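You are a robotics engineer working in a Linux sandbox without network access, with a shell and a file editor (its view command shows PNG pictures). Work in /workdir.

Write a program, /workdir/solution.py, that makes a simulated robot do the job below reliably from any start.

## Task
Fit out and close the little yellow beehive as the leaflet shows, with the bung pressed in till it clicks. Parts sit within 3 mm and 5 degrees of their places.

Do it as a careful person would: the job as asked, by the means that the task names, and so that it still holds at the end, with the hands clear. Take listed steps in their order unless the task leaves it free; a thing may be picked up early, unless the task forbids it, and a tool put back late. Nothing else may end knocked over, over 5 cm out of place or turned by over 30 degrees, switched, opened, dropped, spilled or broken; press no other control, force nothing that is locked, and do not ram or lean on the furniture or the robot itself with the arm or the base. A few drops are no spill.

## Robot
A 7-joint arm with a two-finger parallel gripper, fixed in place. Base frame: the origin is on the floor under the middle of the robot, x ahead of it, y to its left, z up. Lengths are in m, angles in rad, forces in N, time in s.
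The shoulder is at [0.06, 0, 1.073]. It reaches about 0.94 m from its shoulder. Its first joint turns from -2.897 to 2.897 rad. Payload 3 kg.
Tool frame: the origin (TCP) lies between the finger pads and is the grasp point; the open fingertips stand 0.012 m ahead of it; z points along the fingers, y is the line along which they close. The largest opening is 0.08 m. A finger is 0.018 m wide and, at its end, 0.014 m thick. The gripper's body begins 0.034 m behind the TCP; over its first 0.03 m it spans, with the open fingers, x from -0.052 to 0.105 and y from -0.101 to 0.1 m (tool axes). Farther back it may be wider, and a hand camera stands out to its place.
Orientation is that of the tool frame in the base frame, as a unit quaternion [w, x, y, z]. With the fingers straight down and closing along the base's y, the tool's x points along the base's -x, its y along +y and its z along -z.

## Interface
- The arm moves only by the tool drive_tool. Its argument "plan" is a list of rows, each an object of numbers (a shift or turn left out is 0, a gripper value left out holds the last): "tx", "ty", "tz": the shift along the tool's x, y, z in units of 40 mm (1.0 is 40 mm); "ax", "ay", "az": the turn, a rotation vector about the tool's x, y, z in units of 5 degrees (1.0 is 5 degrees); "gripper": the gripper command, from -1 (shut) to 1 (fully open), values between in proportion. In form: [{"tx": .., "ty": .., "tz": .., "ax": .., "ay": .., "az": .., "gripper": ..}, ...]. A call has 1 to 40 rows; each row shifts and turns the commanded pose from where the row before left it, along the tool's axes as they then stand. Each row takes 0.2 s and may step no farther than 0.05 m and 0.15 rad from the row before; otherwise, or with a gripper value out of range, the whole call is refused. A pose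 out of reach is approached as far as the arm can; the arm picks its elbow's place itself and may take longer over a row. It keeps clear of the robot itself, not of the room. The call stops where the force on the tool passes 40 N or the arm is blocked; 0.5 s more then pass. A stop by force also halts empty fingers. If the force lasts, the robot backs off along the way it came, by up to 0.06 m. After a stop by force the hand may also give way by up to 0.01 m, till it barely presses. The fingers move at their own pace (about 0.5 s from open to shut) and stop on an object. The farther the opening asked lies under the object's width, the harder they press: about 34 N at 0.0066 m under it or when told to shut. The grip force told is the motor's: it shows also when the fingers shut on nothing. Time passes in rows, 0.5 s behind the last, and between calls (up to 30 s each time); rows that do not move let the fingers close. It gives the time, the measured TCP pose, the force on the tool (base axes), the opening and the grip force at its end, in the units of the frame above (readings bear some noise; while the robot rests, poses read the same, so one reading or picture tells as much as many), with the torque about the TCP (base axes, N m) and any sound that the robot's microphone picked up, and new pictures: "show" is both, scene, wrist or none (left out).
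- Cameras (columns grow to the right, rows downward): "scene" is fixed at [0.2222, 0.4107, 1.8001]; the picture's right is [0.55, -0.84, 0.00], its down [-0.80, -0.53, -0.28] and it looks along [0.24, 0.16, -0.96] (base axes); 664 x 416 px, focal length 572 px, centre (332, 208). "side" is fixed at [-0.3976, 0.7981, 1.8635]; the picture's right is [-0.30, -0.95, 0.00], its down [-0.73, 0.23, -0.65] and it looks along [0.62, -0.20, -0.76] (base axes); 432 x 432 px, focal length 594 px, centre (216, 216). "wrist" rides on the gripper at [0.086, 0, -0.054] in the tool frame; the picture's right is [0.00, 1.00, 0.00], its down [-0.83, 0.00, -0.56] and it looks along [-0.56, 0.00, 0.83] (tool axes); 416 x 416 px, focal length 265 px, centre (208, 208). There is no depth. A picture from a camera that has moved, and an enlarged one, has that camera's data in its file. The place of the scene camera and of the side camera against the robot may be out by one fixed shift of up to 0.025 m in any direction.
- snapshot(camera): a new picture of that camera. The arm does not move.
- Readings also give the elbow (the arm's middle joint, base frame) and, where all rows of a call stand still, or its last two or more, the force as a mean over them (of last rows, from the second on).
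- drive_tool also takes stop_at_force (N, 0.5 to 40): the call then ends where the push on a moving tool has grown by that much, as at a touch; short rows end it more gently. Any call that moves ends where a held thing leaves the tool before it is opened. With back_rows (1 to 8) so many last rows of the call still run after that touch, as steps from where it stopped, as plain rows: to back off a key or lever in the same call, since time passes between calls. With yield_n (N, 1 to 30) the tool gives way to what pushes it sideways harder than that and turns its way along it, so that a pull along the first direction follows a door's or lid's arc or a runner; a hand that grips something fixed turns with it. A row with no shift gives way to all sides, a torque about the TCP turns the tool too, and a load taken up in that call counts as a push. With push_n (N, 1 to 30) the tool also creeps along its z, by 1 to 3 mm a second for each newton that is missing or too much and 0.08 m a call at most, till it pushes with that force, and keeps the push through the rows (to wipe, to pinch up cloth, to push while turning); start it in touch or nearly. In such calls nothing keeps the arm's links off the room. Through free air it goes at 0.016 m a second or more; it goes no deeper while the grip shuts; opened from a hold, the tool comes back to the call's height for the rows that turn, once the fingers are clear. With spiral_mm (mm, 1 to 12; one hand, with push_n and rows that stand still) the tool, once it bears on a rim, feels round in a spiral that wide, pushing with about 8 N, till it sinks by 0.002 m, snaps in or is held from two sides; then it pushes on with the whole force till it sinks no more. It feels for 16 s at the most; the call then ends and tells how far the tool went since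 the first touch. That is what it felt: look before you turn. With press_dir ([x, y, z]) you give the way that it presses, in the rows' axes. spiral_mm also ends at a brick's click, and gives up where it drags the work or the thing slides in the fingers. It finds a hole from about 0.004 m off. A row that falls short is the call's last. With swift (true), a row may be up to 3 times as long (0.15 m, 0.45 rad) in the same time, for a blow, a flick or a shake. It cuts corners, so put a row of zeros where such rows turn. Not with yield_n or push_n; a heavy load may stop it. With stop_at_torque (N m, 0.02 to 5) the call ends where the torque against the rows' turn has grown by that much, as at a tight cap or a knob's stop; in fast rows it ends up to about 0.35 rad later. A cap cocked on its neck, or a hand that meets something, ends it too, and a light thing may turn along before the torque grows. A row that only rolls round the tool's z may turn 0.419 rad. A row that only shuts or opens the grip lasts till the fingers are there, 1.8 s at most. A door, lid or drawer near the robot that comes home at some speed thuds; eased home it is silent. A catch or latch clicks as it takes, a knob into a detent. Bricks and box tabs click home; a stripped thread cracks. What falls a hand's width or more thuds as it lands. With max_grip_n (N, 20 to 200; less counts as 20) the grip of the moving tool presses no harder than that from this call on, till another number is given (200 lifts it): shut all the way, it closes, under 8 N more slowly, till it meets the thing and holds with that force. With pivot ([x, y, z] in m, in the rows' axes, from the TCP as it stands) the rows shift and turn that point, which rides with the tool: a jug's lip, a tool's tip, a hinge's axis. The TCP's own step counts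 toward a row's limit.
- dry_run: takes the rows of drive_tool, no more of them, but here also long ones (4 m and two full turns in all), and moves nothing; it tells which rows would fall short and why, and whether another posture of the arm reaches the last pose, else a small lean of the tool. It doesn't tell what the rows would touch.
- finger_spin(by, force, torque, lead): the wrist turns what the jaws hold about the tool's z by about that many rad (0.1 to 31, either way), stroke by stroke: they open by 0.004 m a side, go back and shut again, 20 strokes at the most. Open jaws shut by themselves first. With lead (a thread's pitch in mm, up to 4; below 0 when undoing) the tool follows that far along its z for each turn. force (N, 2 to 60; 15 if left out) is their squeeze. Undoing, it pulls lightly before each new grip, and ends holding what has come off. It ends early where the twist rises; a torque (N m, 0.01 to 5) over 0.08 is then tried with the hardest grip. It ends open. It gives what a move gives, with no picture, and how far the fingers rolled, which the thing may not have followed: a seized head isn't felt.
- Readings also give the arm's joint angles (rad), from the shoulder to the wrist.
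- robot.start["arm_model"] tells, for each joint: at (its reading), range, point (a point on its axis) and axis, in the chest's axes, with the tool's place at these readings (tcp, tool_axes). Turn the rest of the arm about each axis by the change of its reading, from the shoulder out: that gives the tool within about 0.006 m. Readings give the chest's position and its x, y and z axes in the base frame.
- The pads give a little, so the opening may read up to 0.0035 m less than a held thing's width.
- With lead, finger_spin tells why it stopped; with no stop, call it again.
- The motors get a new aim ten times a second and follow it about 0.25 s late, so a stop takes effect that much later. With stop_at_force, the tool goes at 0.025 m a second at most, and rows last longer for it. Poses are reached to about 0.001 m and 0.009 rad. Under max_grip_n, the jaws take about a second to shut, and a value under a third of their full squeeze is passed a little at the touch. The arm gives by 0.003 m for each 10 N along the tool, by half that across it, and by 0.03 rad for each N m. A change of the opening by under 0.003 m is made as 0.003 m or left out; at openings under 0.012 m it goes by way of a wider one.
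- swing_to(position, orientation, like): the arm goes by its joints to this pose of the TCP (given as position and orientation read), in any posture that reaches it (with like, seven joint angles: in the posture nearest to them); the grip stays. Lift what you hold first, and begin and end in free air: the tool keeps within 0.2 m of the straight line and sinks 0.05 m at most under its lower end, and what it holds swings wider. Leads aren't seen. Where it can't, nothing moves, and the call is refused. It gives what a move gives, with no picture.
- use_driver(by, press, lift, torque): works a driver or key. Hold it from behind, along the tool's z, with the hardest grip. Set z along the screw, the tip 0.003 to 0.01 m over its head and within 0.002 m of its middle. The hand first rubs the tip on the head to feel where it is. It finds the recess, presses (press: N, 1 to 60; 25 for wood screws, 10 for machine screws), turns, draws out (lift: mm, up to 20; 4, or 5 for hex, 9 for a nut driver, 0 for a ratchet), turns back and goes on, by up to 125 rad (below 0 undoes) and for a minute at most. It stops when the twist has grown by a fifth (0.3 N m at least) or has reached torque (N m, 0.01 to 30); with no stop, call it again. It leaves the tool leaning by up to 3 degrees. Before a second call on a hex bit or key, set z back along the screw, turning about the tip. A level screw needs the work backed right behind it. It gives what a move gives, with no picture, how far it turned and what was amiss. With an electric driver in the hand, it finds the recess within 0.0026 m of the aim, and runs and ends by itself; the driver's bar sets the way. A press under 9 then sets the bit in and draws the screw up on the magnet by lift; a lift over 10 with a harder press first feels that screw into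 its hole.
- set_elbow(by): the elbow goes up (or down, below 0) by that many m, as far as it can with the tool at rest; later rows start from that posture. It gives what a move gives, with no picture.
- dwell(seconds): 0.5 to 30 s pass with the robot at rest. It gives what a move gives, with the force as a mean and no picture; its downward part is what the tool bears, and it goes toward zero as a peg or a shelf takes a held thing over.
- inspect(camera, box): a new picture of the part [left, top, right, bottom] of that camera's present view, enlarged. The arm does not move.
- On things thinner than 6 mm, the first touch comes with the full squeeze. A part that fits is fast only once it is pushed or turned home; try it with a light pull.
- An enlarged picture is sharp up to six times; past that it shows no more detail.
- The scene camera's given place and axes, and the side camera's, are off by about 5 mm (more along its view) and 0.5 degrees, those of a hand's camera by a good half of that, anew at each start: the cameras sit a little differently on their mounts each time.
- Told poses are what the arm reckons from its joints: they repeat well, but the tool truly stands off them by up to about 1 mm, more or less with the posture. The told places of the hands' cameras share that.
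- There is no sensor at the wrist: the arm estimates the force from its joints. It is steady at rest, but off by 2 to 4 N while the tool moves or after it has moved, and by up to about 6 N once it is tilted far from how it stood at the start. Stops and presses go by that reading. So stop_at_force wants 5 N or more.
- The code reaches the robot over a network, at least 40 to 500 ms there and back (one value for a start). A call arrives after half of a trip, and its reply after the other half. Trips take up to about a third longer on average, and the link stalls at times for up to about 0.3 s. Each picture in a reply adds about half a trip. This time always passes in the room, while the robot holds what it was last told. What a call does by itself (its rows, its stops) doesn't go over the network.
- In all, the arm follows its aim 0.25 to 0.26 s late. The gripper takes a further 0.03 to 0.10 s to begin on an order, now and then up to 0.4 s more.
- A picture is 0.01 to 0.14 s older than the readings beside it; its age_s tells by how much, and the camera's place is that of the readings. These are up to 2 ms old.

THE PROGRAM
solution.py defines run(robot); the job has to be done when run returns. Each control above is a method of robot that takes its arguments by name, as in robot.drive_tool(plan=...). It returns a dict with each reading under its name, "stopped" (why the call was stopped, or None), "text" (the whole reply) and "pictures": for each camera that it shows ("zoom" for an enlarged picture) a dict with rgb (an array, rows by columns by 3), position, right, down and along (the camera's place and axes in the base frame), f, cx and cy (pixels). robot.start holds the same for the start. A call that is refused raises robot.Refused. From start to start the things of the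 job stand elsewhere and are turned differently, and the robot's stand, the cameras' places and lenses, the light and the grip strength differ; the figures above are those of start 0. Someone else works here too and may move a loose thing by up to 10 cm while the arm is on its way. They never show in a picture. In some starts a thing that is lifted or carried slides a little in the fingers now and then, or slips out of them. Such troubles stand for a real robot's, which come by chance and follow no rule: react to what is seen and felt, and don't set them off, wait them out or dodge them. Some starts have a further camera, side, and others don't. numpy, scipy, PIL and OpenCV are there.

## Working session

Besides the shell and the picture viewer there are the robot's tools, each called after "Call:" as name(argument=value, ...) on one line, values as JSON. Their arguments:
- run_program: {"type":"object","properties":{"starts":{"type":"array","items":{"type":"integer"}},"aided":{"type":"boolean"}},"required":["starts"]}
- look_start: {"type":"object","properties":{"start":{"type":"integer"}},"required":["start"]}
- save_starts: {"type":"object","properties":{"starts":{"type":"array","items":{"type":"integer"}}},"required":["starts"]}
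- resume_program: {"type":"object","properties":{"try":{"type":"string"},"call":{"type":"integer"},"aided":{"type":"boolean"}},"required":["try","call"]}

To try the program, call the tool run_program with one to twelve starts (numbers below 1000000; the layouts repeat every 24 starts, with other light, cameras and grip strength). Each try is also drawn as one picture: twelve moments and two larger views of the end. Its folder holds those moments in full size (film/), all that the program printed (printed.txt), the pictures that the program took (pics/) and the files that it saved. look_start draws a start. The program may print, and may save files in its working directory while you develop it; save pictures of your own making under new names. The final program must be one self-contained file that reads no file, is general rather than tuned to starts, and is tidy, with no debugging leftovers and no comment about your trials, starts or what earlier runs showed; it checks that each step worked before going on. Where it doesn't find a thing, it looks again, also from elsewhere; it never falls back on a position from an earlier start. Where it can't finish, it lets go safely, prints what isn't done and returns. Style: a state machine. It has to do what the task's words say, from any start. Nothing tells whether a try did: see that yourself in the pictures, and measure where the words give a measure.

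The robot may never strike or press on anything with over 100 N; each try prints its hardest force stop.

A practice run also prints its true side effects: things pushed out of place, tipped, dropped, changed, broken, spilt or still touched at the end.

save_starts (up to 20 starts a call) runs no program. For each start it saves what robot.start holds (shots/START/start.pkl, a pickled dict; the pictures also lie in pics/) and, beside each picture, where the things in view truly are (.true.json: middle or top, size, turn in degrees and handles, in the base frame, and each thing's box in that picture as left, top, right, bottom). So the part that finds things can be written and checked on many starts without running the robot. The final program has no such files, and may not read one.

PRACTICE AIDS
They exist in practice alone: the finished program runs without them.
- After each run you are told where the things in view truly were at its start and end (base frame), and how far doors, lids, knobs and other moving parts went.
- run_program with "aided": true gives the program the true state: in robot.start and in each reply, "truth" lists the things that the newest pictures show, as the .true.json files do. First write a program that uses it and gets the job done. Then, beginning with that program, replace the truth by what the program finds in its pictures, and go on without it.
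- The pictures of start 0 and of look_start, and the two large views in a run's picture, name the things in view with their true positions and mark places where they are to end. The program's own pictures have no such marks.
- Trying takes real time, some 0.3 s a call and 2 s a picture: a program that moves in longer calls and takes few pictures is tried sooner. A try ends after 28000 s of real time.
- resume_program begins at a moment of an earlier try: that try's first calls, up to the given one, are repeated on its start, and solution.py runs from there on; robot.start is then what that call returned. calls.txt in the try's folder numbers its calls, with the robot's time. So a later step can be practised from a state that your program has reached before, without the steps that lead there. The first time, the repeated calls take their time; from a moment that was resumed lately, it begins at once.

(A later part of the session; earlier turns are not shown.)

```bash
cd /workdir/src && cat 70_machine* 
```

```text
# ----------------------------------------------------------------------------
# The state machine
# ----------------------------------------------------------------------------

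class State(Enum):
    """Each state's value names the method that runs it and returns the next state."""
    FIND_HIVE = "find_hive"
    CALIBRATE = "calibrate"
    SURVEY = "survey"
    GLANCE = "glance"
    CHOOSE = "choose"
    MAKE_ROOM = "make_room"
    LOCATE = "locate"
    GRASP = "grasp"
    CARRY = "carry"
    INSERT = "insert"
    RETRY = "retry"
    PRESS = "press"
    RELEASE = "release"
    CHECK = "check"
    SLIPPED = "slipped"
    SEARCH = "search"
    RECOVER = "recover"
    SWEEP = "sweep"
    BACK_OFF = "back_off"
    PUT_BACK = "put_back"
    GIVE_UP = "give_up"
    FINISH = "finish"
    END = None


TABLE_HEIGHTS = np.arange(0.6, 0.91, 0.05)
BEARINGS = np.array([0, -35, 35, -70, 70]) * DEG      # bearings, from the first one, from which to look for the hive
OVERVIEWS = [(0, 0), (0.28, 0), (-0.29, 0), (0.36, 0.14), (0.36, -0.14), (-0.36, 0.14), (-0.36, -0.14), (0, -0.16)]
IN_HOLDER = MM_DEG * [0.7, 0.7, 0.3, 0.2, 1, 0.4]
ON_SEAT = MM_DEG * [1.5, 1.5, 0.3, 0.3, 0.5, 1.5]
OFF_SEAT = MM_DEG * [2, 2, 2, 2, 2, 2]
SWAYS = (0, 3, -3)  # mm across the hive, for one try after another to get a part's foot past the rim
MOST_TRIES = 7      # to seat a part, before it is put back and taken anew
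MOST_VISITS = 24    # to one state during one of the leaflet's steps


class Job:
    def __init__(self, robot):
        self.robot = robot
        self.arm = Arm(robot)
        self.home = self.arm.aim
        self.bench = Bench(self.arm)
        self.todo = leaflet_steps(self.bench)
        self.planner = Planner(self.bench, self.todo)
        self.plan = None
        self.glances = []           # (tool pose, view) from before the part was taken
        self.former = None          # the part's pose in those views
        self.origin = None          # the step that would put it back where it was taken
        self.held = None            # its pose in the tool's frame
        self.tracked = False        # whether the last pictures of it bore that out
        self.last_seen = None       # its pose when it left the fingers
        self.misses = []            # the places (mm from its seat) where it has been held up since it was taken
        self.went_home = False      # whether it has been felt to go home since then or, the bung, heard to click
        self.reworks = 0            # how often a step has been gone over again because the next one kept failing
        self.halted = None          # the state in which a move was last blocked
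        self.visits = Counter()     # how often each state has run for the present step

    def run(self):
        state = State.FIND_HIVE
        while state is not State.END:
            self.visits[state] += 1
            if self.visits[state] > MOST_VISITS:
                state = State.END if state is State.GIVE_UP else State.GIVE_UP
                continue
            dbg('==', state.name, self.todo[0].part.name if self.todo else '')
            try:
                state = getattr(self, state.value)()
            except Slipped:
                dbg('SLIPPED', np.round(offset(self.arm.tool @ self.held, self.bench.hive.pose)[:3] / MM))
                self.let_go()
                state = State.SLIPPED
            except (Blocked, self.robot.Refused):
                dbg('BLOCKED')
                self.halted = self.halted if state is State.BACK_OFF else state
                state = State.BACK_OFF

    @property
    def part(self):
        return self.todo[0].part

    # Getting to know the bench

    def find_hive(self):
        """Find the hive roughly in a wide view, then exactly from close by. Each new try is made from elsewhere."""
        arm, bench, tries = self.arm, self.bench, self.visits[State.FIND_HIVE] - 1
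        if tries:
            bearing = arm.reach.bearing(self.home[:3, 3]) + BEARINGS[tries % len(BEARINGS)]
            lookout = hand_pose(apply(upright(arm.reach.shoulder, bearing), (0.42, 0, 0.16)), bearing, 45 * DEG)
            arm.rise(lookout[2, 3] - arm.aim[2, 3])
            arm.cross(lookout)
        rough, backing = max((spot_hive(view, TABLE_HEIGHTS, arm.reach.shoulder, 0.95)
                              for view in [arm.scene()] + ([arm.look()] if tries else [])), key=second)
        dbg('scene hive', backing)
        if backing > 0.4:
            top = apply(rough, (0, 0, HIVE.high[2]))
            arm.rise(rough[2, 3] + 0.36 - arm.aim[2, 3])
            arm.cross(arm.view_pose(top, arm.reach.bearing(top) + np.pi, 0, 0.31))
            T, backing = spot_hive(arm.look(), rough[2, 3] + np.arange(-0.04, 0.041, 0.02), top, 0.12)
            dbg('wrist hive', backing)
            if backing > 0.75:
                bench.table.pose, bench.hive.place = T, np.eye(4)
                return State.CALIBRATE
        return State.FIND_HIVE

    def calibrate(self):
        """See the hive from four sides: that gives the table's height and the hand camera's true seat."""
        arm, bench = self.arm, self.bench
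        T, sightings = bench.hive.pose, []
        top = apply(T, (0, 0, HIVE.high[2]))
        for swing, tilt in np.array([(80, 0), (180, -10), (270, 10), (0, 35)]) * DEG:
            arm.cross(arm.view_pose(top, arm.reach.bearing(top) + swing, tilt, 0.29))
            view = arm.look(HIVE.corners(T, 12 * MM))
            seen, backing = track(HIVE, T, [view], spans_for(HIVE, (16, 16, 9, 0, 0, 1)), ANYWHERE)
            dbg('calib', backing)
            if backing < 0.7:
                return State.FIND_HIVE
            sightings.append((view, fit(HIVE, seen, [view], ANYWHERE, 1.5 * MM)))
        T, arm.mount = calibrate(sightings)
        dbg('mount', np.round(offset(arm.mount, np.eye(4)) / MM_DEG, 2), 'hive', T[:3, 3], yaw_of(T) / DEG)
        bench.table.pose = upright(T[:3, 3], yaw_of(T))
        return State.SURVEY

    def overview(self, point):
        """A wide view of the table round a point, from above all that stands there."""
        arm = self.arm
        bearing = arm.reach.bearing(point)
        tool = arm.view_pose(apply(upright(point, bearing), (0.04, 0, 0)), bearing, 22 * DEG, 0.46)
        arm.rise(tool[2, 3] - arm.aim[2, 3])
        arm.cross(tool)
        return arm.look()

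    def survey(self):
        bench, views = self.bench, []
        for count, (x, y) in enumerate(OVERVIEWS, 1):
            views.append(self.overview(apply(bench.table.pose, (x, y, 0))))
            if count < 3:
                continue
            if bench.leaflet.pose is None:
                T = spot_leaflet(views, bench.table.pose)
                bench.leaflet.place = None if T is None else inverse(bench.table.pose) @ T
            for thing in bench.loose:
                if thing.pose is None:
                    bench.find(thing, views if count == 3 else views[-1:], bench.table.pose[:3, 3], 0.6)
            if all(thing.pose is not None for thing in bench.things):
                break
        bench.note_extent()
        for thing in bench.things: dbg('  at', thing.name, None if thing.pose is None else (np.round(thing.pose[:3, 3], 4), round(yaw_of(thing.pose) / DEG, 1)))
        return State.GLANCE

    def glance(self):
        """Look over both ends of the next part's way, for what has moved and for comparing should it get lost."""
        arm, bench, part = self.arm, self.bench, self.part
        if part.pose is None:
            return State.SWEEP
        way = (part.pose - bench.hive.pose)[:3, 3] * [1, 1, 0]
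        way = way if np.linalg.norm(way) > 0.2 else 0.2 * unit(way + 0.01 * bench.hive.pose[:3, 0])
        arm.open(WIDE_OPEN)
        self.glances = []
        for point in bench.hive.pose[:3, 3] + np.outer((0, 1), way):
            view = self.overview(point)
            bench.review(view, point)
            self.glances.append((arm.aim, view))
        self.former = part.pose
        dbg('STATE', [(t.name, t.holder and t.holder.name, None if t.pose is None else np.round(t.pose[:3], 5).tolist()) for t in [bench.table, *bench.things]])
        return State.CHECK if self.todo[0].again and not self.visits[State.CHECK] else State.CHOOSE

    # Taking a part

    def choose(self):
        step = self.todo[0]
        self.plan = self.planner.plan(step)
        if self.plan: dbg('plan', self.plan.cost, np.round(self.plan.grip.tool[:3, 3] / MM, 1), 'tilt', round(np.arcsin(self.entry()[2, 0]) / DEG), 'entry', np.round(offset(self.plan.grip.entry, self.plan.grip.tool) / MM_DEG), 'drop', self.plan.drop, *(['STAGING', np.round(offset(self.plan.step.goal, self.bench.hive.pose) / MM_DEG), 'lean', lean_of(self.plan.step.goal @ self.plan.place) / DEG] if self.plan.step is not step else []))
        return State.LOCATE if self.plan else State.MAKE_ROOM

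    def make_room(self):
        """The fingers can't get at the part: push it out into the open, or else shift a neighbour first."""
        arm, step = self.arm, self.todo[0]
        shove = self.part.holder not in self.bench.holders and self.planner.shove(self.part)
        if shove:
            begin, end, pushed = shove
            dbg('SHOVE!', np.round(offset(begin, self.bench.hive.pose) / MM_DEG), np.round((end - begin)[:3, 3] / MM))
            arm.open(0)
            self.bench.travel(arm.reach.drawn_in(raised(backed(begin, 0.03), 0.03), 0))
            if arm.feel(backed(begin, 0.03), 5 * MM) and arm.settle(begin):
                arm.feel(end, 3 * MM, 9)
                arm.feel(between(arm.aim, begin, 0.1))
                self.part.pose = pushed
            arm.rise(LIFT, 0.012)
            return State.SEARCH
        aside = not step.aside and self.planner.clearing(step)
        if not aside:
            return State.GIVE_UP
        dbg('CLEARING!', aside.part.name, np.round(offset(aside.goal, aside.part.pose) / MM_DEG))
        if aside.part in self.bench.holders and strayed(aside.part.shape, aside.goal, aside.part.pose) > 0.038:
            self.todo.insert(1, self.planner.set_down(aside.part, aside.part.pose))
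        self.todo.insert(0, aside)
        self.origin = self.last_seen = None
        return State.GLANCE

    def entry(self):
        """The tool's pose for closing on the part."""
        return self.part.pose @ self.plan.pick @ self.plan.grip.entry

    def over_part(self, by):
        """The same with the fingertips drawn back to this far over the part."""
        entry = self.entry()
        top = self.part.shape.corners(self.part.pose)[:, 2].max()
        return self.arm.reach.drawn_in(backed(entry, min(top - lowest(entry, fingers(0)), 0.04) + by), 0)

    def sight_part(self):
        """Look at the part, and first at its holder if it has one; False if it isn't where it was."""
        bench, part = self.bench, self.part
        whole = part.holder if part.holder in bench.holders else part
        view = self.arm.look(whole.shape.corners(whole.pose, 12 * MM))
        if whole is part:
            return bench.follow(part, view, (10, 10, 0, 0, 0, 10))
        return (bench.follow(whole, view)
                and bench.follow(part, view, (2, 0, 0, 0, 4, 0), IN_HOLDER, part.pose @ shift(z=8 * MM), step=MM))

    def locate(self):
        arm, bench, part = self.arm, self.bench, self.part
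        was, over = part.pose, self.over_part(0.05)
        bench.travel(arm.reach.drawn_in(raised(over, max(bench.floor + 0.17 - over[2, 3], 0))))
        if bench.review(arm.look(), was[:3, 3]):
            return State.GLANCE
        arm.open(self.plan.grip.wide)
        if not self.sight_part():
            return State.SEARCH
        return State.GRASP if strayed(part.shape, was, part.pose) < 7 * MM else State.CHOOSE

    def grasp(self):
        arm, bench, plan, part = self.arm, self.bench, self.plan, self.part
        if not arm.feel(self.over_part(12 * MM), 5 * MM, 10):
            self.planner.setbacks.append(self.entry())
            return State.SEARCH
        if not self.sight_part():
            return State.SEARCH
        arm.move(self.over_part(12 * MM))
        arm.settle(self.entry())
        dbg('at grasp', np.round(offset(arm.tool, self.entry()) / MM_DEG, 2), arm.force)
        if arm.tool[2, 3] > self.entry()[2, 3] + 2 * MM:
            return self.missed_grasp()
        arm.shut()
        dbg('shut', arm.width / MM, np.round(offset(arm.tool, self.entry()) / MM_DEG, 2), arm.force)
        if not plan.grip.holds(arm.width):
            arm.open(plan.grip.wide)
            return self.missed_grasp()
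        self.held, arm.load, self.misses = inverse(plan.grip.tool), arm.width, []
        self.went_home = False
        self.origin = replace(plan.step, base=part.holder, seat=part.place, halts=plan.step.halts[:1], over=None)
        bench.lodge(part, None, None)
        arm.rise(20 * MM, 5 * MM)
        return State.CARRY

    def missed_grasp(self):
        self.planner.setbacks.append(self.entry())
        self.arm.move(self.over_part(12 * MM), 5 * MM)
        return State.CHOOSE if self.visits[State.GRASP] % 3 else State.RECOVER

    # Seating it

    def over_seat(self, place):
        """The tool's pose that has the held part at this place (mm) from its seat."""
        step = self.plan.step
        return shift(*step.base.pose[:3, :3] @ place * MM) @ step.goal @ self.plan.place @ inverse(self.held)

    def from_seat(self):
        """Where (mm) the held part is, seen from its seat."""
        step = self.plan.step
        return (self.arm.tool @ self.held - step.goal @ self.plan.place)[:3, 3] @ step.base.pose[:3, :3] / MM

    def height(self):
        return self.from_seat()[2]

    def carry(self):
        """Take the part to its first halt; a frame goes along the middle of the frame holder and of the hive."""
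        arm, bench, step = self.arm, self.bench, self.plan.step
        there, stops = raised(self.over_seat(step.halts[0]), 8 * MM), []
        if (np.linalg.norm(self.from_seat()[:2]) < 8 and self.height() < step.halts[0][2]
                and angle_between(there, arm.aim) < 8 * DEG):
            return State.INSERT
        if self.part.shape is FRAME and {self.origin.base, step.base} == {bench.rack, bench.hive}:
            for holder, tool, other in ((self.origin.base, arm.aim, there), (step.base, there, arm.aim)):
                here, far = (offset(T, holder.pose)[0] for T in (tool, other))
                stops.append(shift(*holder.pose[:3, 0] * (np.sign(far) * holder.shape.high[0] - here)) @ tool)
        bench.travel(*stops, there, load=(self.held, self.part.shape.hull))
        return State.INSERT

    def sight_held(self):
        """Measure how the part sits in the fingers; gives the wide one of the views taken for that."""
        arm, shape = self.arm, self.part.shape
        corners = shape.corners(self.held, 5 * MM)
        near_end = apply(arm.tool, corners[corners[:, 0] > corners[:, 0].max() - 0.06])
        views = [arm.look()] + ([arm.look(near_end)] if shape.radius < 0.1 else [])
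< truncated lines 303-306 >
...    slide = (T - arm.tool @ self.held)[2, 3]
            T = raised(arm.tool @ self.held, slide if abs(slide) > 3.5 * MM else 0)
        self.tracked = backing > 0.45
        if self.tracked:
            self.held = inverse(arm.tool) @ T
        return views[0]

    def sight_base(self, base, view, T):
        """Measure where a base stands, with the part at T. False if it isn't there, None if too little of it shows."""
        bench, hidden_by = self.bench, [(T, self.part.shape.hull)]
        if base is bench.table:
            return None
        seen = Outline(base.shape, base.pose, view, [*bench.around(base), *hidden_by]).share_seen
        if seen < 0.4 and bench.adjust(base, view, hidden_by):
            return True
        for least, ranges in ((0.13, (8, 8, 0, 0, 0, 3)), (0.25, (16, 16, 0, 0, 0, 9))):
            if seen > least and bench.follow(base, view, ranges, BENEATH, hidden_by=hidden_by):
                return True
        return None if seen < 0.4 else False

    def line_up(self, halt):
        """Bring the part to this place before its seat, looking at both; False if that fails."""
        for _ in range(3):
            before = self.over_seat(halt)
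            free = self.arm.feel(before, 4 * MM)
            view = self.sight_held()
            if self.sight_base(self.plan.step.base, view, self.arm.tool @ self.held) is False:
                return False
            if np.abs(offset(self.over_seat(halt), before) / MM_DEG).max() < 2.5:
                break
            self.arm.rise(self.over_seat(halt)[2, 3] - self.arm.aim[2, 3], 5 * MM)
        return free

    def lower(self, nudge):
        """Feel the part down onto its seat, or as far as the fingers can go; False if it hasn't got there."""
        arm, plan, step = self.arm, self.plan, self.plan.step
        sag = (arm.tool @ inverse(plan.grip.tool) - arm.tool @ self.held)[2, 3]
        last = (plan.drop - sag) / MM if plan.drop else -12
        free = arm.feel(self.over_seat((*step.halts[-1][:2], max(step.mouths[0], last) + 6)), 3 * MM)
        free = free and all(arm.settle(self.over_seat((*nudge, max(mouth, last)))) for mouth in step.mouths)
        dbg('mouth', free, np.round(offset(arm.tool @ self.held, step.goal @ plan.place) / MM_DEG, 1))
        if free and last < step.mouths[-1]:
            free = arm.feel(raised(arm.aim, (last - self.height()) * MM))
        if not free and step.slack + 4 < self.height() < step.mouths[0] - 20:      # well in, and rubbing
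            dbg('RUBBING!', self.height())
            free = arm.feel(raised(arm.aim, (last - self.height()) * MM), force=2 * TOUCH)
        dbg('down', free, np.round(offset(arm.tool @ self.held, step.goal @ plan.place) / MM_DEG, 1), arm.force)
        if plan.drop:
            return self.height() < last + 3
        if free or self.height() > step.slack:
            self.sight_held()
        return -8 < self.height() < step.slack

    def insert(self):
        """Try to seat the part. If the last try leaves it nearly home, it may be let go there and looked at."""
        arm, step = self.arm, self.plan.step
        arm.heard = ""
        at_seat = [(x, y) for x, y, height in self.misses if height < step.mouths[0] + 20]
        sway = SWAYS[(len(self.misses) - len(at_seat)) % len(SWAYS)]
        halts = [halt for halt in step.halts if halt[2] < self.height() + 10] or step.halts[-1:]
        if all(self.line_up((x, y + sway, height)) for x, y, height in halts):
            if self.misses and not self.tracked and step is not self.origin:
                return State.PUT_BACK
            last_try = len(self.misses) == MOST_TRIES - 1 and not step.snug or step.base is self.bench.table
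            self.went_home = self.lower(likeliest(at_seat))
            if self.went_home or last_try and -8 < self.height() < 24:
                return State.PRESS if self.part is self.bench.bung and step is self.todo[0] else State.RELEASE
        dbg('INSERT FAILED', self.height())
        return State.RETRY

    def retry(self):
        """Draw the part back for another try: straight out of its seat, then to the last halt that it has passed."""
        arm, step, height = self.arm, self.plan.step, self.height()
        self.misses.append(self.from_seat())
        x, y, halt = next((halt for halt in step.halts[::-1] if halt[2] > height), step.halts[0])
        arm.rise((step.mouths[0] - 6 - height) * MM, 5 * MM)
        arm.feel(self.over_seat((x, y, max(step.mouths[0], height) + 6)), 3 * MM)
        arm.rise((halt - self.height()) * MM, 5 * MM)
        return State.INSERT if len(self.misses) < MOST_TRIES else State.PUT_BACK

    def press(self):
        """Press the bung harder, step by step, till it clicks; then ease off."""
        arm, idle, self.went_home = self.arm, self.arm.force, False
        for _ in range(9):
            arm.feel(raised(arm.aim, -3 * MM), MM, 15)
            dbg('pressed', self.height(), arm.force, arm.heard)
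            self.went_home = "snap" in arm.heard
            if self.went_home or np.linalg.norm(arm.force - idle) > 30:
                break
        arm.rise(arm.tool[2, 3] - arm.aim[2, 3], 3 * MM)
        return State.RELEASE if self.went_home else State.RETRY

    def let_go(self):
        self.last_seen, self.held = self.arm.tool @ self.held @ inverse(self.plan.pick), None

    def release(self):
        arm, plan, step = self.arm, self.plan, self.plan.step
        arm.open(max(plan.grip.loose, arm.width + 3.5 * MM))
        self.let_go()
        self.bench.lodge(step.part, step.base, step.seat)
        arm.rise(LIFT, 0.012)
        if step is self.todo[0]:
            return State.CHECK
        if lean_of(self.last_seen) > 7 * DEG:
            return State.RECOVER
        if step is self.origin and step.base is self.bench.table and self.todo[0].over and self.reworks < 2:
            self.reworks += 1
            return self.go_on_with([self.todo[0].over, *self.todo])
        return State.GLANCE if step is self.origin else State.CHOOSE

    def close_views(self, T, base):
        """Views of the part, at about T, from one side after another; the base shows how they fit together."""
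        arm, bench, shape = self.arm, self.bench, self.part.shape
        points = np.vstack([shape.corners(T, 25 * MM)] + ([] if base is bench.table else [base.shape.corners(base.pose)]))
        measured = False
        for tool in bench.viewpoints(self.part, T, base)[:3]:
            bench.travel(tool)
            view, was = arm.look(points), base.pose
            found = self.sight_base(base, view, T)
            if measured and strayed(base.shape, was, base.pose) < 4 * MM:
                view.camera, base.pose = was @ inverse(base.pose) @ view.camera, was
            measured = measured or found
            yield view

    def seated(self, T):
        """Whether the part is on its seat if this is its pose. After each try to set it right, a little less is asked."""
        step, shape = self.todo[0], self.part.shape
        x, y, z, *angles = offset(nearest_turn(shape.alike(T), step.goal), step.goal) / MM_DEG
        if step.aside:
            return np.hypot(x, y) < 10 and abs(z) < 6 and np.linalg.norm(angles) < 10
        if step.snug and not self.went_home:
            return False
        limit = max(step.tolerance, min(step.tolerance + 0.35 * (self.visits[State.CHECK] - 1), 2.7))
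        level = np.hypot(*angles[:2]) < (1.5 if shape in (BOARD, ROOF) else 3.5)
        square = abs(angles[2]) < (0.55 * limit if shape is BOARD else 3.5) or shape is BUNG
        return np.hypot(x, y) < limit and abs(z) < 2.4 and level and square

    def go_on_with(self, steps):
        self.todo = steps
        self.glances, self.origin, self.last_seen, self.went_home = [], None, None, False
        self.visits.clear()
        return State.GLANCE if self.todo else State.FINISH

    def check(self):
        """Look at the part until the views together tell a pose on its seat from the best one off it."""
        step, part, views, sure = self.todo[0], self.part, [], False
        on_seat = rival = None
        for view in self.close_views(step.goal, step.base):
            views.append(view)
            others = self.bench.around(part, True, apart=True)
            on_seat = track(part.shape, step.goal, views, spans_for(part.shape, (3, 3, 0, 0, 0, 2), MM), ON_SEAT,
                            others=others, hints=on_seat[:1] if on_seat else ())
            rival = track(part.shape, raised(step.goal, 5 * MM), views, spans_for(part.shape, (6, 4, 4, 5, 0, 2)),
                          OFF_SEAT, others=others, hints=rival[:1] if rival else ())
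            dbg('CHECK', part.name, on_seat[1], np.round(offset(on_seat[0], step.goal) / MM_DEG, 1), 'rival', rival[1], np.round(offset(rival[0], step.goal) / MM_DEG, 1))
            T = (on_seat if on_seat[1] > rival[1] - 0.035 * len(views) else rival)[0]
            sure = support(part.shape, T, views, others, 1.2 * MM) > 0.95 - 0.15 * len(views)
            if sure and self.seated(T) and len(views) > bool(self.plan.drop):
                part.pose = T
                return self.go_on_with(self.todo[1:])
        dbg('OFFSEAT!')
        if sure and on_seat[1] > 0.75:
            part.pose = T
            return State.CHOOSE
        return State.RECOVER

    # Troubles

    def slipped(self):
        """A part that slips out just over the place where it came from has most likely dropped back."""
        self.arm.rise(0.06, 0.012)
        if strayed(self.part.shape, self.last_seen, self.origin.goal) < 0.03 and lean_of(self.origin.goal) < 5 * DEG:
            self.bench.lodge(self.part, self.origin.base, self.origin.seat)
            return State.CHOOSE
        return State.RECOVER

    def search(self):
        """Look for the part, or its holder, upright on the table round where it was last seen."""
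        bench, part = self.bench, self.part
        thing = part.holder if part.holder in bench.holders else part
        was = thing.pose
        if thing.holder is bench.table and lean_of(was) < 5 * DEG:
            if bench.find(thing, [self.overview(was[:3, 3])], was[:3, 3], 0.3):
                if strayed(thing.shape, was, thing.pose) > 4 * MM or self.visits[State.SEARCH] % 2:
                    return State.GLANCE if self.origin is None else State.CHOOSE
        return State.RECOVER

    def recover(self):
        """Find a part that has got away, in whatever posture, from what has changed since the glances."""
        arm, bench, step, part = self.arm, self.bench, self.todo[0], self.part
        believed = [] if part.pose is None else [part.pose]
        expected = believed + [T for T in (self.last_seen, step.goal, self.former) if T is not None]
        bench.lodge(part, None, None)
        traces = []
        for tool, before in self.glances:
            arm.rise(tool[2, 3] - arm.aim[2, 3])
            arm.cross(tool)
            arm.open(WIDE_OPEN)
            traces.append(Traces(before, arm.look(), bench.solids(exact=True), (self.former, part.shape.hull)))
        hunt = Hunt(part.shape, traces, bench, expected, self.visits[State.RECOVER])
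        dbg('HUNT', part.name, [np.round(T[:3], 5).tolist() for T in expected])
        for hints in [believed] * len(believed) + [[]] * 3:
            guesses = hunt.guesses(hints)
            middle = apply(guesses[0], part.shape.middle)
            base = next((bench.topmost(thing) for thing in (bench.hive, bench.rack) if thing.pose is not None
                         and distance(middle[None], thing.pose, thing.shape.hull)[0] < 0.05), bench.table)
            T, backing = hunt.settle(guesses, list(self.close_views(guesses[0], base)))
            dbg('FOUND!', backing, hunt.rate(T), np.round(offset(T, bench.hive.pose) / MM_DEG, 1), 'middle', apply(T, part.shape.middle), 'lean', lean_of(T) / DEG)
            if backing + 0.2 * max(hunt.rate(T) - 0.8, 0) > 0.6:
                return self.note_found(nearest_turn(part.shape.alike(T), self.former),
                                       bench.hive if base.root is bench.hive else bench.table)
            hunt.rule_out(middle)
        return State.SWEEP

    def note_found(self, T, base):
        step, part = self.todo[0], self.part
        if self.seated(T):
            self.bench.lodge(part, step.base, inverse(step.base.pose) @ T)
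            return self.go_on_with(self.todo[1:])
        if self.origin and self.origin.base in self.bench.holders and strayed(part.shape, T, self.origin.goal) < 4 * MM:
            base, T = self.origin.base, self.origin.goal
        self.bench.lodge(part, base, inverse(base.pose) @ T)
        return State.CHOOSE

    def sweep(self):
        """Look all over the bench for the part, or its holder, standing upright."""
        bench, part = self.bench, self.part
        thing = part.holder if part.holder in bench.holders else part
        if thing in bench.loose:
            bench.lodge(thing, bench.table, None)
            for x, y in OVERVIEWS:
                point = apply(bench.table.pose, (x, y, 0))
                if bench.find(thing, [self.overview(point)], point, 0.3):
                    return State.GLANCE
        return State.RECOVER if self.glances and self.visits[State.SWEEP] < 3 else State.GIVE_UP

    def back_off(self):
        """Get clear after a blocked move, and take up what was being done."""
        arm, bench = self.arm, self.bench
        arm.drive(divided(arm.aim, arm.reach.drawn_in(raised(arm.aim, 0.04), 0), 8 * MM, 0.1))
        arm.unwind()
        if bench.extent is None:
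            return State.FIND_HIVE
        if self.held is not None:
            return State.CARRY if self.visits[State.BACK_OFF] % 2 else State.PUT_BACK
        if self.halted is State.RELEASE:
            return State.CHECK if self.plan.step is self.todo[0] else State.CHOOSE
        if self.halted in (State.LOCATE, State.GRASP):
            self.planner.setbacks.append(self.entry())
            return State.CHOOSE
        return self.halted

    def put_back(self):
        """Return the part to where it came from, so as to have the hand and its camera free."""
        if self.plan.step is self.origin:
            return State.GIVE_UP
        self.planner.setbacks.append(self.origin.goal @ self.plan.pick @ self.plan.grip.entry)
        self.plan, self.misses = replace(self.plan, step=self.origin, place=self.plan.pick, drop=0.0), []
        return State.CARRY

    # Ending

    def give_up(self):
        arm = self.arm
        if self.held is not None:
            arm.feel(raised(arm.aim, self.bench.floor - arm.aim[2, 3]), 4 * MM)
            arm.open(self.plan.grip.loose)
            self.let_go()
        print("Not done:", ", ".join(dict.fromkeys(step.part.name for step in self.todo)))
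        return State.FINISH

    def finish(self):
        if self.bench.table.pose is not None:
            self.arm.rise(self.bench.floor + 0.3 - self.arm.aim[2, 3])
        return State.END


def run(robot):
    Job(robot).run()
```

```bash
cd /workdir/src && cat 40_arm* 50_bench*
```

```text
# ----------------------------------------------------------------------------
# The arm: what it can reach, how it moves and how it takes pictures
# ----------------------------------------------------------------------------

HAND = boxes_mm((-30, 30, -102, 102, -130, -34), (-52, -30, -21, 21, -85, -40), (30, 80, -7, 7, -112, -66),
                (75, 112, -14, 14, -85, -45), (-60, 60, -60, 60, -290, -130))
FINGER_TIP, FINGER_HALF_WIDTH, WIDE_OPEN = 12 * MM, 9 * MM, 80 * MM
ROW_KEYS = ("tx", "ty", "tz", "ax", "ay", "az")
ROW_UNITS = np.array([40 * MM] * 3 + [5 * DEG] * 3)
TOUCH = 6.5     # N: a push that counts as contact


@lru_cache
def fingers(opening):
    half = opening / 2 / MM
    return boxes_mm(*[span for s in (-1, 1) for span in ((-9, 9, s * half, s * (half + 14), -10, 12),
                                                         (-11, 11, s * half, s * (half + 27), -34, -10))])


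def hand_pose(position, heading, tilt):
    """Fingers down, the camera on the side `heading`, the fingertips swung that way by `tilt`."""
    return upright(position, heading) @ turn(x=np.pi) @ turn(y=tilt)


def backed(tool, by):
    """The tool's pose drawn upward between the planes of its finger pads."""
    return shift(*-by * plumb(tool)[:3, 2]) @ tool


def divided(A, B, length, angle):
    """Even steps from A to B, of at most that length and angle."""
    way = offset(B, A)
    count = int(max(np.linalg.norm(way[:3]) / length, np.linalg.norm(way[3:]) / angle)) + 1
    return [between(A, B, k / count) for k in range(1, count + 1)]


def eased(count):
    """Shares of a way for so many rows, slow at both ends."""
    return 0.5 - 0.5 * np.cos(np.pi * np.arange(1, count + 1) / count)


class Reach:
    """The arm's geometry with the elbow held high."""

    def __init__(self, start):
        model = start["arm_model"]
        points = np.array(model["point"])
        self.shoulder = start["chest position"] + points[1] @ start["chest axes"]
        self.upper_arm, self.forearm = (np.linalg.norm(points[a] - points[b]) for a, b in ((3, 1), (4, 3)))
        self.wrist_back = (model["tcp"] - points[5]) @ model["axis"][6]
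        self.wrist_side = np.linalg.norm(np.cross(model["tcp"] - points[5], model["axis"][6]))
        self.ranges = np.array(model["range"])
        self.links = list(zip(points, np.array(model["axis"]), model["at"]))
        self.chest = pose(np.transpose(start["chest axes"]), start["chest position"])
        self.flange = pose(np.transpose(model["tool_axes"]), model["tcp"])

    def tool_at(self, joints):
        T = self.chest
        for (point, axis, zero), angle in zip(self.links, joints):
            T = T @ shift(*point) @ turn(*axis * (angle - zero)) @ shift(*-point)
        return T @ self.flange

    def posture(self, T):
        """Wrist, elbow and the last joint's angle for a pose of the tool."""
        flange, elbow = apply(T, (0, 0, -self.wrist_back)), self.shoulder
        usual = unit(np.cross(np.cross((0, 0, 1), flange - elbow), T[:3, 2]) @ T[:3, :2])
        for _ in range(3):
            inward = (elbow - flange) @ T[:3, :2]
            inward = unit(inward * np.sign(inward @ usual) + 0.04 * usual)
            wrist = flange + self.wrist_side * T[:3, :2] @ inward
            span = np.linalg.norm(wrist - self.shoulder)
            along = (wrist - self.shoulder) / span
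            out = (span ** 2 + self.upper_arm ** 2 - self.forearm ** 2) / (2 * span)
            up = np.sqrt(max(self.upper_arm ** 2 - out ** 2, 0)) * unit([0, 0, 1] - along[2] * along)
            elbow = self.shoulder + out * along + up
        middle = self.ranges[6].mean()
        return wrist, elbow, middle + wrap(-np.arctan2(inward[1], inward[0]) - middle)

    def core(self, T):
        """Points inside the wrist, the forearm and the elbow, which are about 0.05 m thicker than these."""
        wrist, elbow, _ = self.posture(T)
        bulge = 0.085 * unit(np.cross(T[:3, 2], elbow - wrist))
        line = np.linspace(wrist, elbow, 13)
        return np.vstack([line, line[:5] + bulge, elbow - [0, 0, 0.035]])

    def spare(self, T):
        """How much farther the arm could stretch and fold (m), its last joint turn and its wrist straighten (rad)."""
        wrist, elbow, spin = self.posture(T)
        out = unit((T[:3, 3] - self.shoulder) * [1, 1, 0])
        stretch = self.upper_arm + self.forearm - 6 * MM - np.linalg.norm(wrist - self.shoulder)
        bend = np.arctan2((wrist - elbow) @ out, (elbow - wrist)[2]) - np.arctan2(T[:3, 2] @ out, -T[2, 2])
        turn_left = min(spin - self.ranges[6, 0], self.ranges[6, 1] - spin)
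        return stretch, (wrist - self.shoulder) @ out - 0.21, turn_left, bend

    def bearing(self, point):
        return np.arctan2(*(point - self.shoulder)[1::-1])

    def drawn_in(self, T, margin=5 * MM):
        """The pose, shifted level toward the robot, or away from it, as far as the arm needs to get there."""
        inward = unit((self.shoulder - T[:3, 3]) * [1, 1, 0])
        for _ in range(3):
            stretch, fold = self.spare(T)[:2]
            T = shift(*inward * (max(margin - stretch, 0) - max(margin - fold, 0))) @ T
        return T

    def crossing(self, A, B, step=0.025):
        """Poses from A to B, turning the way round that the last joint allows."""
        normal = np.cross(A[:3, 2], B[:3, 2])
        swing = normal * np.arctan2(np.linalg.norm(normal), A[:3, 2] @ B[:3, 2]) / max(np.linalg.norm(normal), 1e-9)
        untwisted = pose(turn(*swing)[:3, :3] @ A[:3, :3], B[:3, 3])
        short, ways = yaw_of(inverse(untwisted) @ B), []
        for twist in (short, short - 2 * np.pi * np.sign(short)):
            count = np.linalg.norm((B - A)[:3, 3]) / step + (abs(twist) + np.linalg.norm(swing)) / 0.09
            ways.append([self.drawn_in(between(A, untwisted, share) @ turn(z=share * twist), 0)
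                         for share in eased(int(count) + 2)])
        return max(ways, key=lambda way: min(0.02, *(self.spare(T)[2] for T in way)))


class Slipped(Exception):
    """The held part has left the fingers."""


class Blocked(Exception):
    """A move through what should be free air has met something."""


class Arm:
    """The robot with its last readings. `aim` is the commanded pose, `tool` the measured one."""

    def __init__(self, robot):
        self.robot = robot
        self.reach = Reach(robot.start)
        self.load = None        # the width of what the fingers hold
        self.heard = ""
        self.note(robot.start)
        self.aim = self.tool
        self.lens = View(robot.start["pictures"]["wrist"])
        self.lens_place = inverse(self.tool) @ self.lens.told
        self.mount = np.eye(4)  # how the hand camera truly sits against its told place

    def note(self, reply):
        w, x, y, z = reply["orientation"]
        self.tool = pose(Rotation.from_quat([x, y, z, w]).as_matrix(), reply["position"])
        self.width, self.elbow = reply["width"], np.array(reply["elbow"])
        self.force, self.joints = np.array(reply["force"]), np.array(reply["joint angles"])
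        self.heard += str(reply.get("heard", ""))
        if self.load and (self.width < 0.5 * self.load or "left the tool" in str(reply.get("stopped"))):
            self.load = None
            self.aim = self.tool
            raise Slipped

    def drive(self, poses, **options):
        """Run through the poses, one row each; False if the move was cut short."""
        poses = [T for A, B in zip([self.aim] + poses, poses) for T in divided(A, B, 0.048, 0.145)]
        for begin in range(0, len(poses), 40):
            chunk = poses[begin:begin + 40]
            rows = [dict(zip(ROW_KEYS, map(float, offset(B, A) / ROW_UNITS)))
                    for A, B in zip([self.aim] + chunk, chunk)]
            reply = self.robot.drive_tool(plan=rows, **options)
            self.note(reply)
            if "out of reach" in reply["text"] and np.abs(offset(chunk[-1], self.tool) / MM_DEG).max() > 3:
                self.aim = self.tool
                return False
            if reply["stopped"]:
                nearest = min(chunk, key=lambda T: np.linalg.norm(offset(T, self.tool) / ROW_UNITS))
                self.aim = pose(nearest[:3, :3], self.tool[:3, 3])
                return False
            self.aim = chunk[-1]
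        return True

    def fly(self, poses):
        if not self.drive(poses):
            raise Blocked

    def move(self, target, step=0.02):
        way = offset(target, self.aim)
        count = int(np.linalg.norm(way[:3]) / step + np.linalg.norm(way[3:]) / 0.08) + 1
        if np.abs(way).max() > 1e-4:
            self.fly([between(self.aim, target, share) for share in eased(count)])

    def rise(self, by, step=0.02):
        if by > 0:
            self.move(self.reach.drawn_in(raised(self.aim, by), 0), step)

    def cross(self, target):
        self.unwind()
        self.fly(self.reach.crossing(self.aim, target))
        self.lift_elbow()

    def lift_elbow(self):
        if self.elbow[2] < self.reach.posture(self.tool)[1][2] - 0.015:
            self.note(self.robot.set_elbow(by=0.3))

    def unwind(self):
        """If the wrist has turned over, or a joint stands at its end, go up and bring it back joint by joint."""
        reach = self.reach
        if abs(self.joints[4]) < 100 * DEG and np.abs(self.joints[:, None] - reach.ranges).min() > 0.04:
            return
        above = raised(self.aim, max(reach.shoulder[2] - self.aim[2, 3], 0))
        self.drive([reach.drawn_in(T) for T in divided(self.aim, above, 0.012, 1)])
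        shoulder = self.joints[1] - 2.5 * max(reach.shoulder[2] - self.aim[2, 3], 0)
        for goal in ({1: shoulder}, {5: 0.6}, {4: 0, 5: 0.8, 6: reach.ranges[6].mean()}):
            joints = np.array([goal.get(k, angle) for k, angle in enumerate(self.joints)])
            way = [reach.tool_at(self.joints + share * (joints - self.joints)) for share in eased(36)]
            self.drive([raised(T, max(way[0][2, 3] - T[2, 3], 0)) for T in way])
        dbg('UNWOUND!', self.joints, self.tool[:3, 3], self.tool[:3, 2])
        self.lift_elbow()

    def feel(self, target, step=2 * MM, force=TOUCH):
        """Go in short rows until something is touched; False if something was."""
        return self.drive(divided(self.aim, target, step, 0.03), stop_at_force=force)

    def settle(self, target):
        """Come down onto the target in small steps, each taking out half of the arm's lag; False at a touch."""
        heights = np.array([6, 4.5, 3, 1.5, 0, 0, 0, 0, 0]) * MM
        above = backed(target, heights[0])
        if not self.feel(above, 3 * MM) and np.linalg.norm((above - self.tool)[:3, 3]) > 2.5 * MM:
            return False
        for height, lower in zip(heights, heights[1:]):
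            miss = (backed(target, height) - self.tool)[:3, 3]
            if height == 0 and np.linalg.norm(miss * [1, 1, 0.5]) < 0.35 * MM:
                break
            if not self.feel(backed(shift(*0.5 * miss) @ self.aim, lower - height), 4 * MM):
                return False
        return True

    def open(self, opening):
        self.load = None
        self.note(self.robot.drive_tool(plan=[{"gripper": float(2 * opening / WIDE_OPEN - 1)}]))

    def shut(self):
        self.note(self.robot.drive_tool(plan=[{"gripper": -1.0}, {}]))

    def scene(self):
        return View(self.robot.snapshot(camera="scene")["pictures"]["scene"])

    def camera_at(self, tool):
        return tool @ self.lens_place @ self.mount

    def look(self, points=None):
        """A view through the hand camera, enlarged to these points if any are given."""
        cover = [(self.tool, fingers(self.width + 2 * MM) + [[-1.5 * MM], [1.5 * MM]] * np.array([1, 0, 1]))]
        if points is not None:
            self.lens.camera = self.camera_at(self.tool)
            pixels = np.clip(self.lens.project(points), 0, self.lens.size)
            side = np.clip(np.ptp(pixels, axis=0).max(), self.lens.size[0] / 5, self.lens.size[0])
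            corner = np.clip((pixels.min(0) + pixels.max(0) - side) / 2, 0, self.lens.size - side)
            if side < 0.95 * self.lens.size[0]:
                reply = self.robot.inspect(camera="wrist", box=[float(v) for v in (*corner, *corner + side)])
                return View(reply["pictures"]["zoom"], self.mount, cover)
        return View(self.robot.snapshot(camera="wrist")["pictures"]["wrist"], self.mount, cover)

    def view_pose(self, point, heading, tilt, distance):
        """The tool's pose that has the point at this distance, in the picture's middle above the fingers."""
        T = hand_pose((0, 0, 0), heading, tilt)
        ahead = apply(self.camera_at(T), distance * unit(np.array([0, -0.2, 1])))
        return self.reach.drawn_in(shift(*point - ahead) @ T)


# ----------------------------------------------------------------------------
# The bench: where the things are, and which poses of the arm keep clear of them
# ----------------------------------------------------------------------------

HEADROOM = 0.15     # the empty fingers travel at least this high over the table
LIFT = 0.11         # the hand has to be able to rise this far from where it takes or leaves a part


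@dataclass(eq=False)
class Thing:
    name: str
    shape: Shape
    holder: "Thing" = None      # what it stands on or hangs in
    place: np.ndarray = None    # its pose there; None if that isn't known, or if the hand has it

    @property
    def pose(self):
        ground = self.holder.pose if self.holder else np.eye(4)
        return None if ground is None or self.place is None else ground @ self.place

    @pose.setter
    def pose(self, T):
        self.place = inverse(self.holder.pose) @ T if self.holder else T

    @property
    def root(self):
        """The thing on the table that carries it, or itself."""
        return self.holder.root if self.holder and self.holder.holder else self


class Bench:
    def __init__(self, arm):
        self.arm = arm
        self.table = table = Thing("table", TABLE)  # its origin is where the hive first stood
        self.extent = None                          # the outline of the table's part that the kit took up
        self.hive = Thing("hive body", HIVE, table)
        self.leaflet = Thing("leaflet", LEAFLET, table)
        self.rack = Thing("frame holder", rack_shape(RACK_X), table)
        self.stand = Thing("excluder holder", FULL_STAND, table)
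        self.excluder = Thing("queen excluder", EXCLUDER, self.stand, shift(z=5 * MM))
        self.frames = [Thing(f"comb frame {k}", FRAME, self.rack, shift(x * MM, 0, 15 * MM))
                       for k, x in enumerate(RACK_X, 1)]
        self.feeder = Thing("feeder", FEEDER, table)
        self.block = Thing("entrance block", BLOCK, table)
        self.board = Thing("crown board", BOARD, table)
        self.bung = Thing("bung", BUNG, table)
        self.roof = Thing("roof", ROOF, table)
        self.holders = [self.rack, self.stand]
        self.loose = [self.rack, self.roof, self.board, self.stand, self.feeder, self.block, self.bung]
        self.things = [self.hive, self.leaflet, self.excluder, *self.frames, *self.loose]

    @property
    def floor(self):
        return self.table.pose[2, 3]

    def around(self, thing=None, exact=False, apart=False):
        """(pose, boxes) of all other known things; with `apart`, of none that the thing carries."""
        apart = apart or thing in self.holders      # these holders' shapes have what they hold
        notched = [self.hive] + [self.rack] * (thing is None) if exact else []
        return [(other.pose, other.shape.boxes if other in notched else other.shape.hull)
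                for other in self.things
                if other.pose is not None and other is not thing and not (apart and other.root is thing)]

    def topmost(self, thing):
        """What tells best, seen from above, where this thing is."""
        return next((cover for cover in (self.board, self.rack) if cover.holder is thing), thing)

    def lodge(self, part, holder, place):
        """Note that a part has come to rest somewhere or, with no place, has left."""
        part.holder, part.place = holder, place
        self.rack.shape = rack_shape([x for frame, x in zip(self.frames, RACK_X) if frame.holder is self.rack])
        self.stand.shape = FULL_STAND if self.excluder.holder is self.stand else EMPTY_STAND

    def note_extent(self):
        corners = np.vstack([thing.shape.corners(thing.place) for thing in [self.hive, *self.loose]
                             if thing.place is not None])
        self.extent = ConvexHull(corners[:, :2]).equations

    def on_table(self, points, margin):
        """Whether all the points lie this far within the outline in which the table is known to be."""
        return (apply(inverse(self.table.pose), points)[:, :2] @ self.extent[:, :2].T + self.extent[:, 2]).max() < -margin

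    # Finding

    def find(self, thing, views, middle, radius):
        """Look for an upright thing within `radius` of `middle`. If it has moved far, so has what it rests on.

        A thing seen for the first time has its x pointing away from the hive, which puts the nearest frame first.
        """
        shape, was, root = thing.shape, thing.pose, thing.root
        others = self.around(root, apart=True)
        spans = spans_for(shape, (18, 18, 0, 0, 0, 45) if shape is FEEDER else (10, 10, 0, 0, 0, 10))
        best, best_pose = (0.35 if shape is FEEDER else 0.56), None
        for view in views:
            for guess, score in spot(shape, view, self.floor if root is thing else was[2, 3], middle, radius, others, 3):
                if score > best:
                    outward = turn(z=np.arctan2(*(guess - self.table.pose)[1::-1, 3]))
                    guess = nearest_turn([guess, guess @ turn(z=np.pi)], outward if was is None else was)
                    T, backing = track(shape, guess, [view], spans, others=others)
                    if score * backing > best and Obstacles(others).clearance(T, shape.hull) > -6 * MM:
                        best, best_pose = score * backing, T
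        dbg('find', thing.name, best_pose is not None, best)
        if best_pose is not None and was is None:
            thing.pose = best_pose
        elif best_pose is not None:
            T = nearest_turn(shape.alike(best_pose), was)
            moved = root if strayed(shape, T, was) > 0.03 else thing
            moved.pose = T @ inverse(was) @ moved.pose
        return best_pose is not None

    def follow(self, thing, view, ranges=(10, 10, 0, 0, 0, 5), spread=ON_TABLE, axes=None, hidden_by=(), step=2 * MM):
        """Measure a thing's pose near where it was last seen; False if it isn't there."""
        shape, others = thing.shape, [*self.around(thing, exact=True), *hidden_by]
        T, backing = track(shape, thing.pose, [view], spans_for(shape, ranges, step), spread, axes, others)
        if strayed(shape, T, thing.pose) > 3 * MM:      # a far pose has to fit clearly better
            stayed = fit(shape, thing.pose, [view], spread, 1.5 * MM, axes, others)
            dbg('far', thing.name, backing, np.round(offset(T, thing.pose) / MM_DEG, 1), support(shape, stayed, [view], others))
            if support(shape, stayed, [view], others) > backing - 0.1:
                T, backing = stayed, support(shape, stayed, [view], others)
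        dbg('follow', thing.name, backing, np.round(offset(T, thing.pose) / MM_DEG, 1), 'seen', Outline(thing.shape, T, view, others).share_seen)
        if backing > 0.55:
            thing.pose = T
        return backing > 0.55

    def adjust(self, thing, view, hidden_by):
        """Better the pose of a thing whose top is covered, by whatever edges of it the view shows; True if it does."""
        others = [*self.around(thing, exact=True), *hidden_by]
        T = fit(thing.shape, thing.pose, [view], BENEATH, 4 * MM, others=others)
        backing = support_aloft(thing.shape, T, [view], others, 0.6 * MM, 45)
        dbg('adjust', thing.name, backing, np.round(offset(T, thing.pose) / MM_DEG, 1))
        if backing > 0.7:
            thing.pose = T
        return backing > 0.7

    def review(self, view, point):
        """Note any of the things round a point that the view shows in another place; True if there is one."""
        moved = False
        for root in [self.hive, *self.loose]:
            thing = self.topmost(root)
            was = thing.pose
            if was is None or root.holder is not self.table or lean_of(was) > 5 * DEG:
                continue
            if np.linalg.norm((was[:3, 3] - point)[:2]) < 0.3:
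                others = self.around(root, apart=True)
                T = fit(thing.shape, was, [view], ON_TABLE, 4 * MM, others=others)
                if support(thing.shape, T, [view], others) < 0.45 and self.find(thing, [view], was[:3, 3], 0.13):
                    moved |= strayed(thing.shape, was, thing.pose) > 5 * MM
                    dbg('REVIEW', thing.name, strayed(thing.shape, was, thing.pose))
        return moved

    # Keeping clear

    def solids(self, thing=None, exact=False):
        return self.around(thing, exact) + [(self.table.pose, TABLE.hull)]

    def obstacles(self, thing=None):
        return Obstacles(self.solids(thing))

    def strain(self, tool, opening, obstacles, lift=0.0):
        """What speaks against a pose of the hand: 0 if nothing does, infinite if it can't be taken."""
        def costs():
            yield shortfall(-tool[2, 2], -0.1, 0.65)
            yield shortfall(obstacles.clearance(tool, HAND), 1.5 * MM, 12 * MM)
            yield shortfall(obstacles.clearance(tool, fingers(opening)), 0.2 * MM, 3 * MM)
            stretch, fold, spin, bend = np.min([self.arm.reach.spare(raised(tool, z)) for z in {0, lift}], axis=0)
            yield shortfall(stretch, 0, 0.035) + shortfall(fold, 0, 0.07)
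            yield shortfall(spin, 0.1, 0.5) + 2 * shortfall(bend, -0.32, 0.25)
            yield shortfall(obstacles.distance(self.arm.reach.core(tool)), 0.055, 0.11)

        total = 0.0
        for cost in costs():
            total += cost
            if np.isinf(total):
                break
        return total

    def travel(self, *stops, load=None):
        """Go up, across by way of the stops and down to the last of them.

        `load` is (pose in the tool's frame, boxes) of a held part, which goes slowly and no higher than it has to
        in order to clear everything even if it slides down in the fingers.
        """
        arm, obstacles = self.arm, self.obstacles()
        arm.unwind()
        bodies = [(np.eye(4), np.vstack([HAND, fingers(arm.width)]), 0)] + ([(*load, 9 * MM)] if load else [])
        margin, step = (12 * MM, 9 * MM) if load else (20 * MM, 25 * MM)
        level = min(arm.aim[2, 3], stops[-1][2, 3]) if load else self.floor + HEADROOM + FINGER_TIP
        way = [raised(arm.aim, level - arm.aim[2, 3])]
        for stop in stops:
            way += arm.reach.crossing(way[-1], raised(stop, level - stop[2, 3]), step)

        def least_rise(tool):
            for rise in np.arange(0, 0.3, 6 * MM):
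                there = arm.reach.drawn_in(raised(tool, rise), 0)
                if (all(obstacles.clearance(raised(there @ T, -sag), boxes) > margin for T, boxes, sag in bodies)
                        and obstacles.distance(arm.reach.core(there)) > 0.07):
                    return rise
            return rise

        rises = ndimage.maximum_filter1d([least_rise(tool) for tool in way], 3)
        rises[[0, -1]] = np.maximum(rises[[0, -1]], [arm.aim[2, 3] - level, stops[-1][2, 3] - level])
        rises = np.minimum(np.maximum.accumulate(rises), np.maximum.accumulate(rises[::-1])[::-1])
        rows = np.arange(len(way))
        rises = (rises - step * np.abs(rows[:, None] - rows)).max(1)
        way = [arm.reach.drawn_in(raised(tool, rise), 0) for tool, rise in zip(way, rises)]
        dbg('travel', len(way), np.round((level + rises[[0, len(way) // 2, -1]] - self.floor) / MM))
        arm.move(way[0], step)
        arm.fly(way[1:])
        arm.lift_elbow()
        arm.move(stops[-1], step)

    def viewpoints(self, part, T, base):
        """Poses of the tool from which a part at T and its base are seen well, the best first, each from another side."""
        arm, shape, obstacles, options = self.arm, part.shape, self.obstacles(), []
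        for swing in np.arange(-180, 180, 30) * DEG:
            poses = []
            for tilt in np.array([-10, 5, 20]) * DEG:
                tool = arm.view_pose(apply(T, shape.middle), yaw_of(arm.aim) + swing, tilt, 0.17 + shape.radius)
                tool = arm.reach.drawn_in(raised(tool, max(self.floor + HEADROOM + 0.02 - tool[2, 3], 0)))
                arm.lens.camera = arm.camera_at(tool)
                outline = Outline(shape, T, arm.lens, [*self.around(part, True), (tool, fingers(WIDE_OPEN))])
                spin = abs(arm.reach.posture(tool)[2] - arm.reach.posture(arm.aim)[2])
                cost = 0.1 * (spin + self.strain(tool, WIDE_OPEN, obstacles)) - outline.share_seen - 2 * outline.telling()
                if base is self.hive:
                    cost -= 3 * min(Outline(HIVE, base.pose, arm.lens, [(T, shape.hull)]).share_seen, 0.3)
                poses.append((cost, tool))
            options.append(min(poses, key=first))
        chosen = []
        for cost, tool in sorted(options, key=first):
            if np.isfinite(cost) and all(abs(wrap(yaw_of(tool) - yaw_of(other))) > 80 * DEG for other in chosen):
                chosen.append(tool)
        return chosen


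def shortfall(value, least, ample):
    """A cost that grows from 0 at an ample value to 3 at the least one, and is infinite below that."""
    return 3 * max((ample - value) / (ample - least), 0) ** 2 if value >= least else np.inf
```

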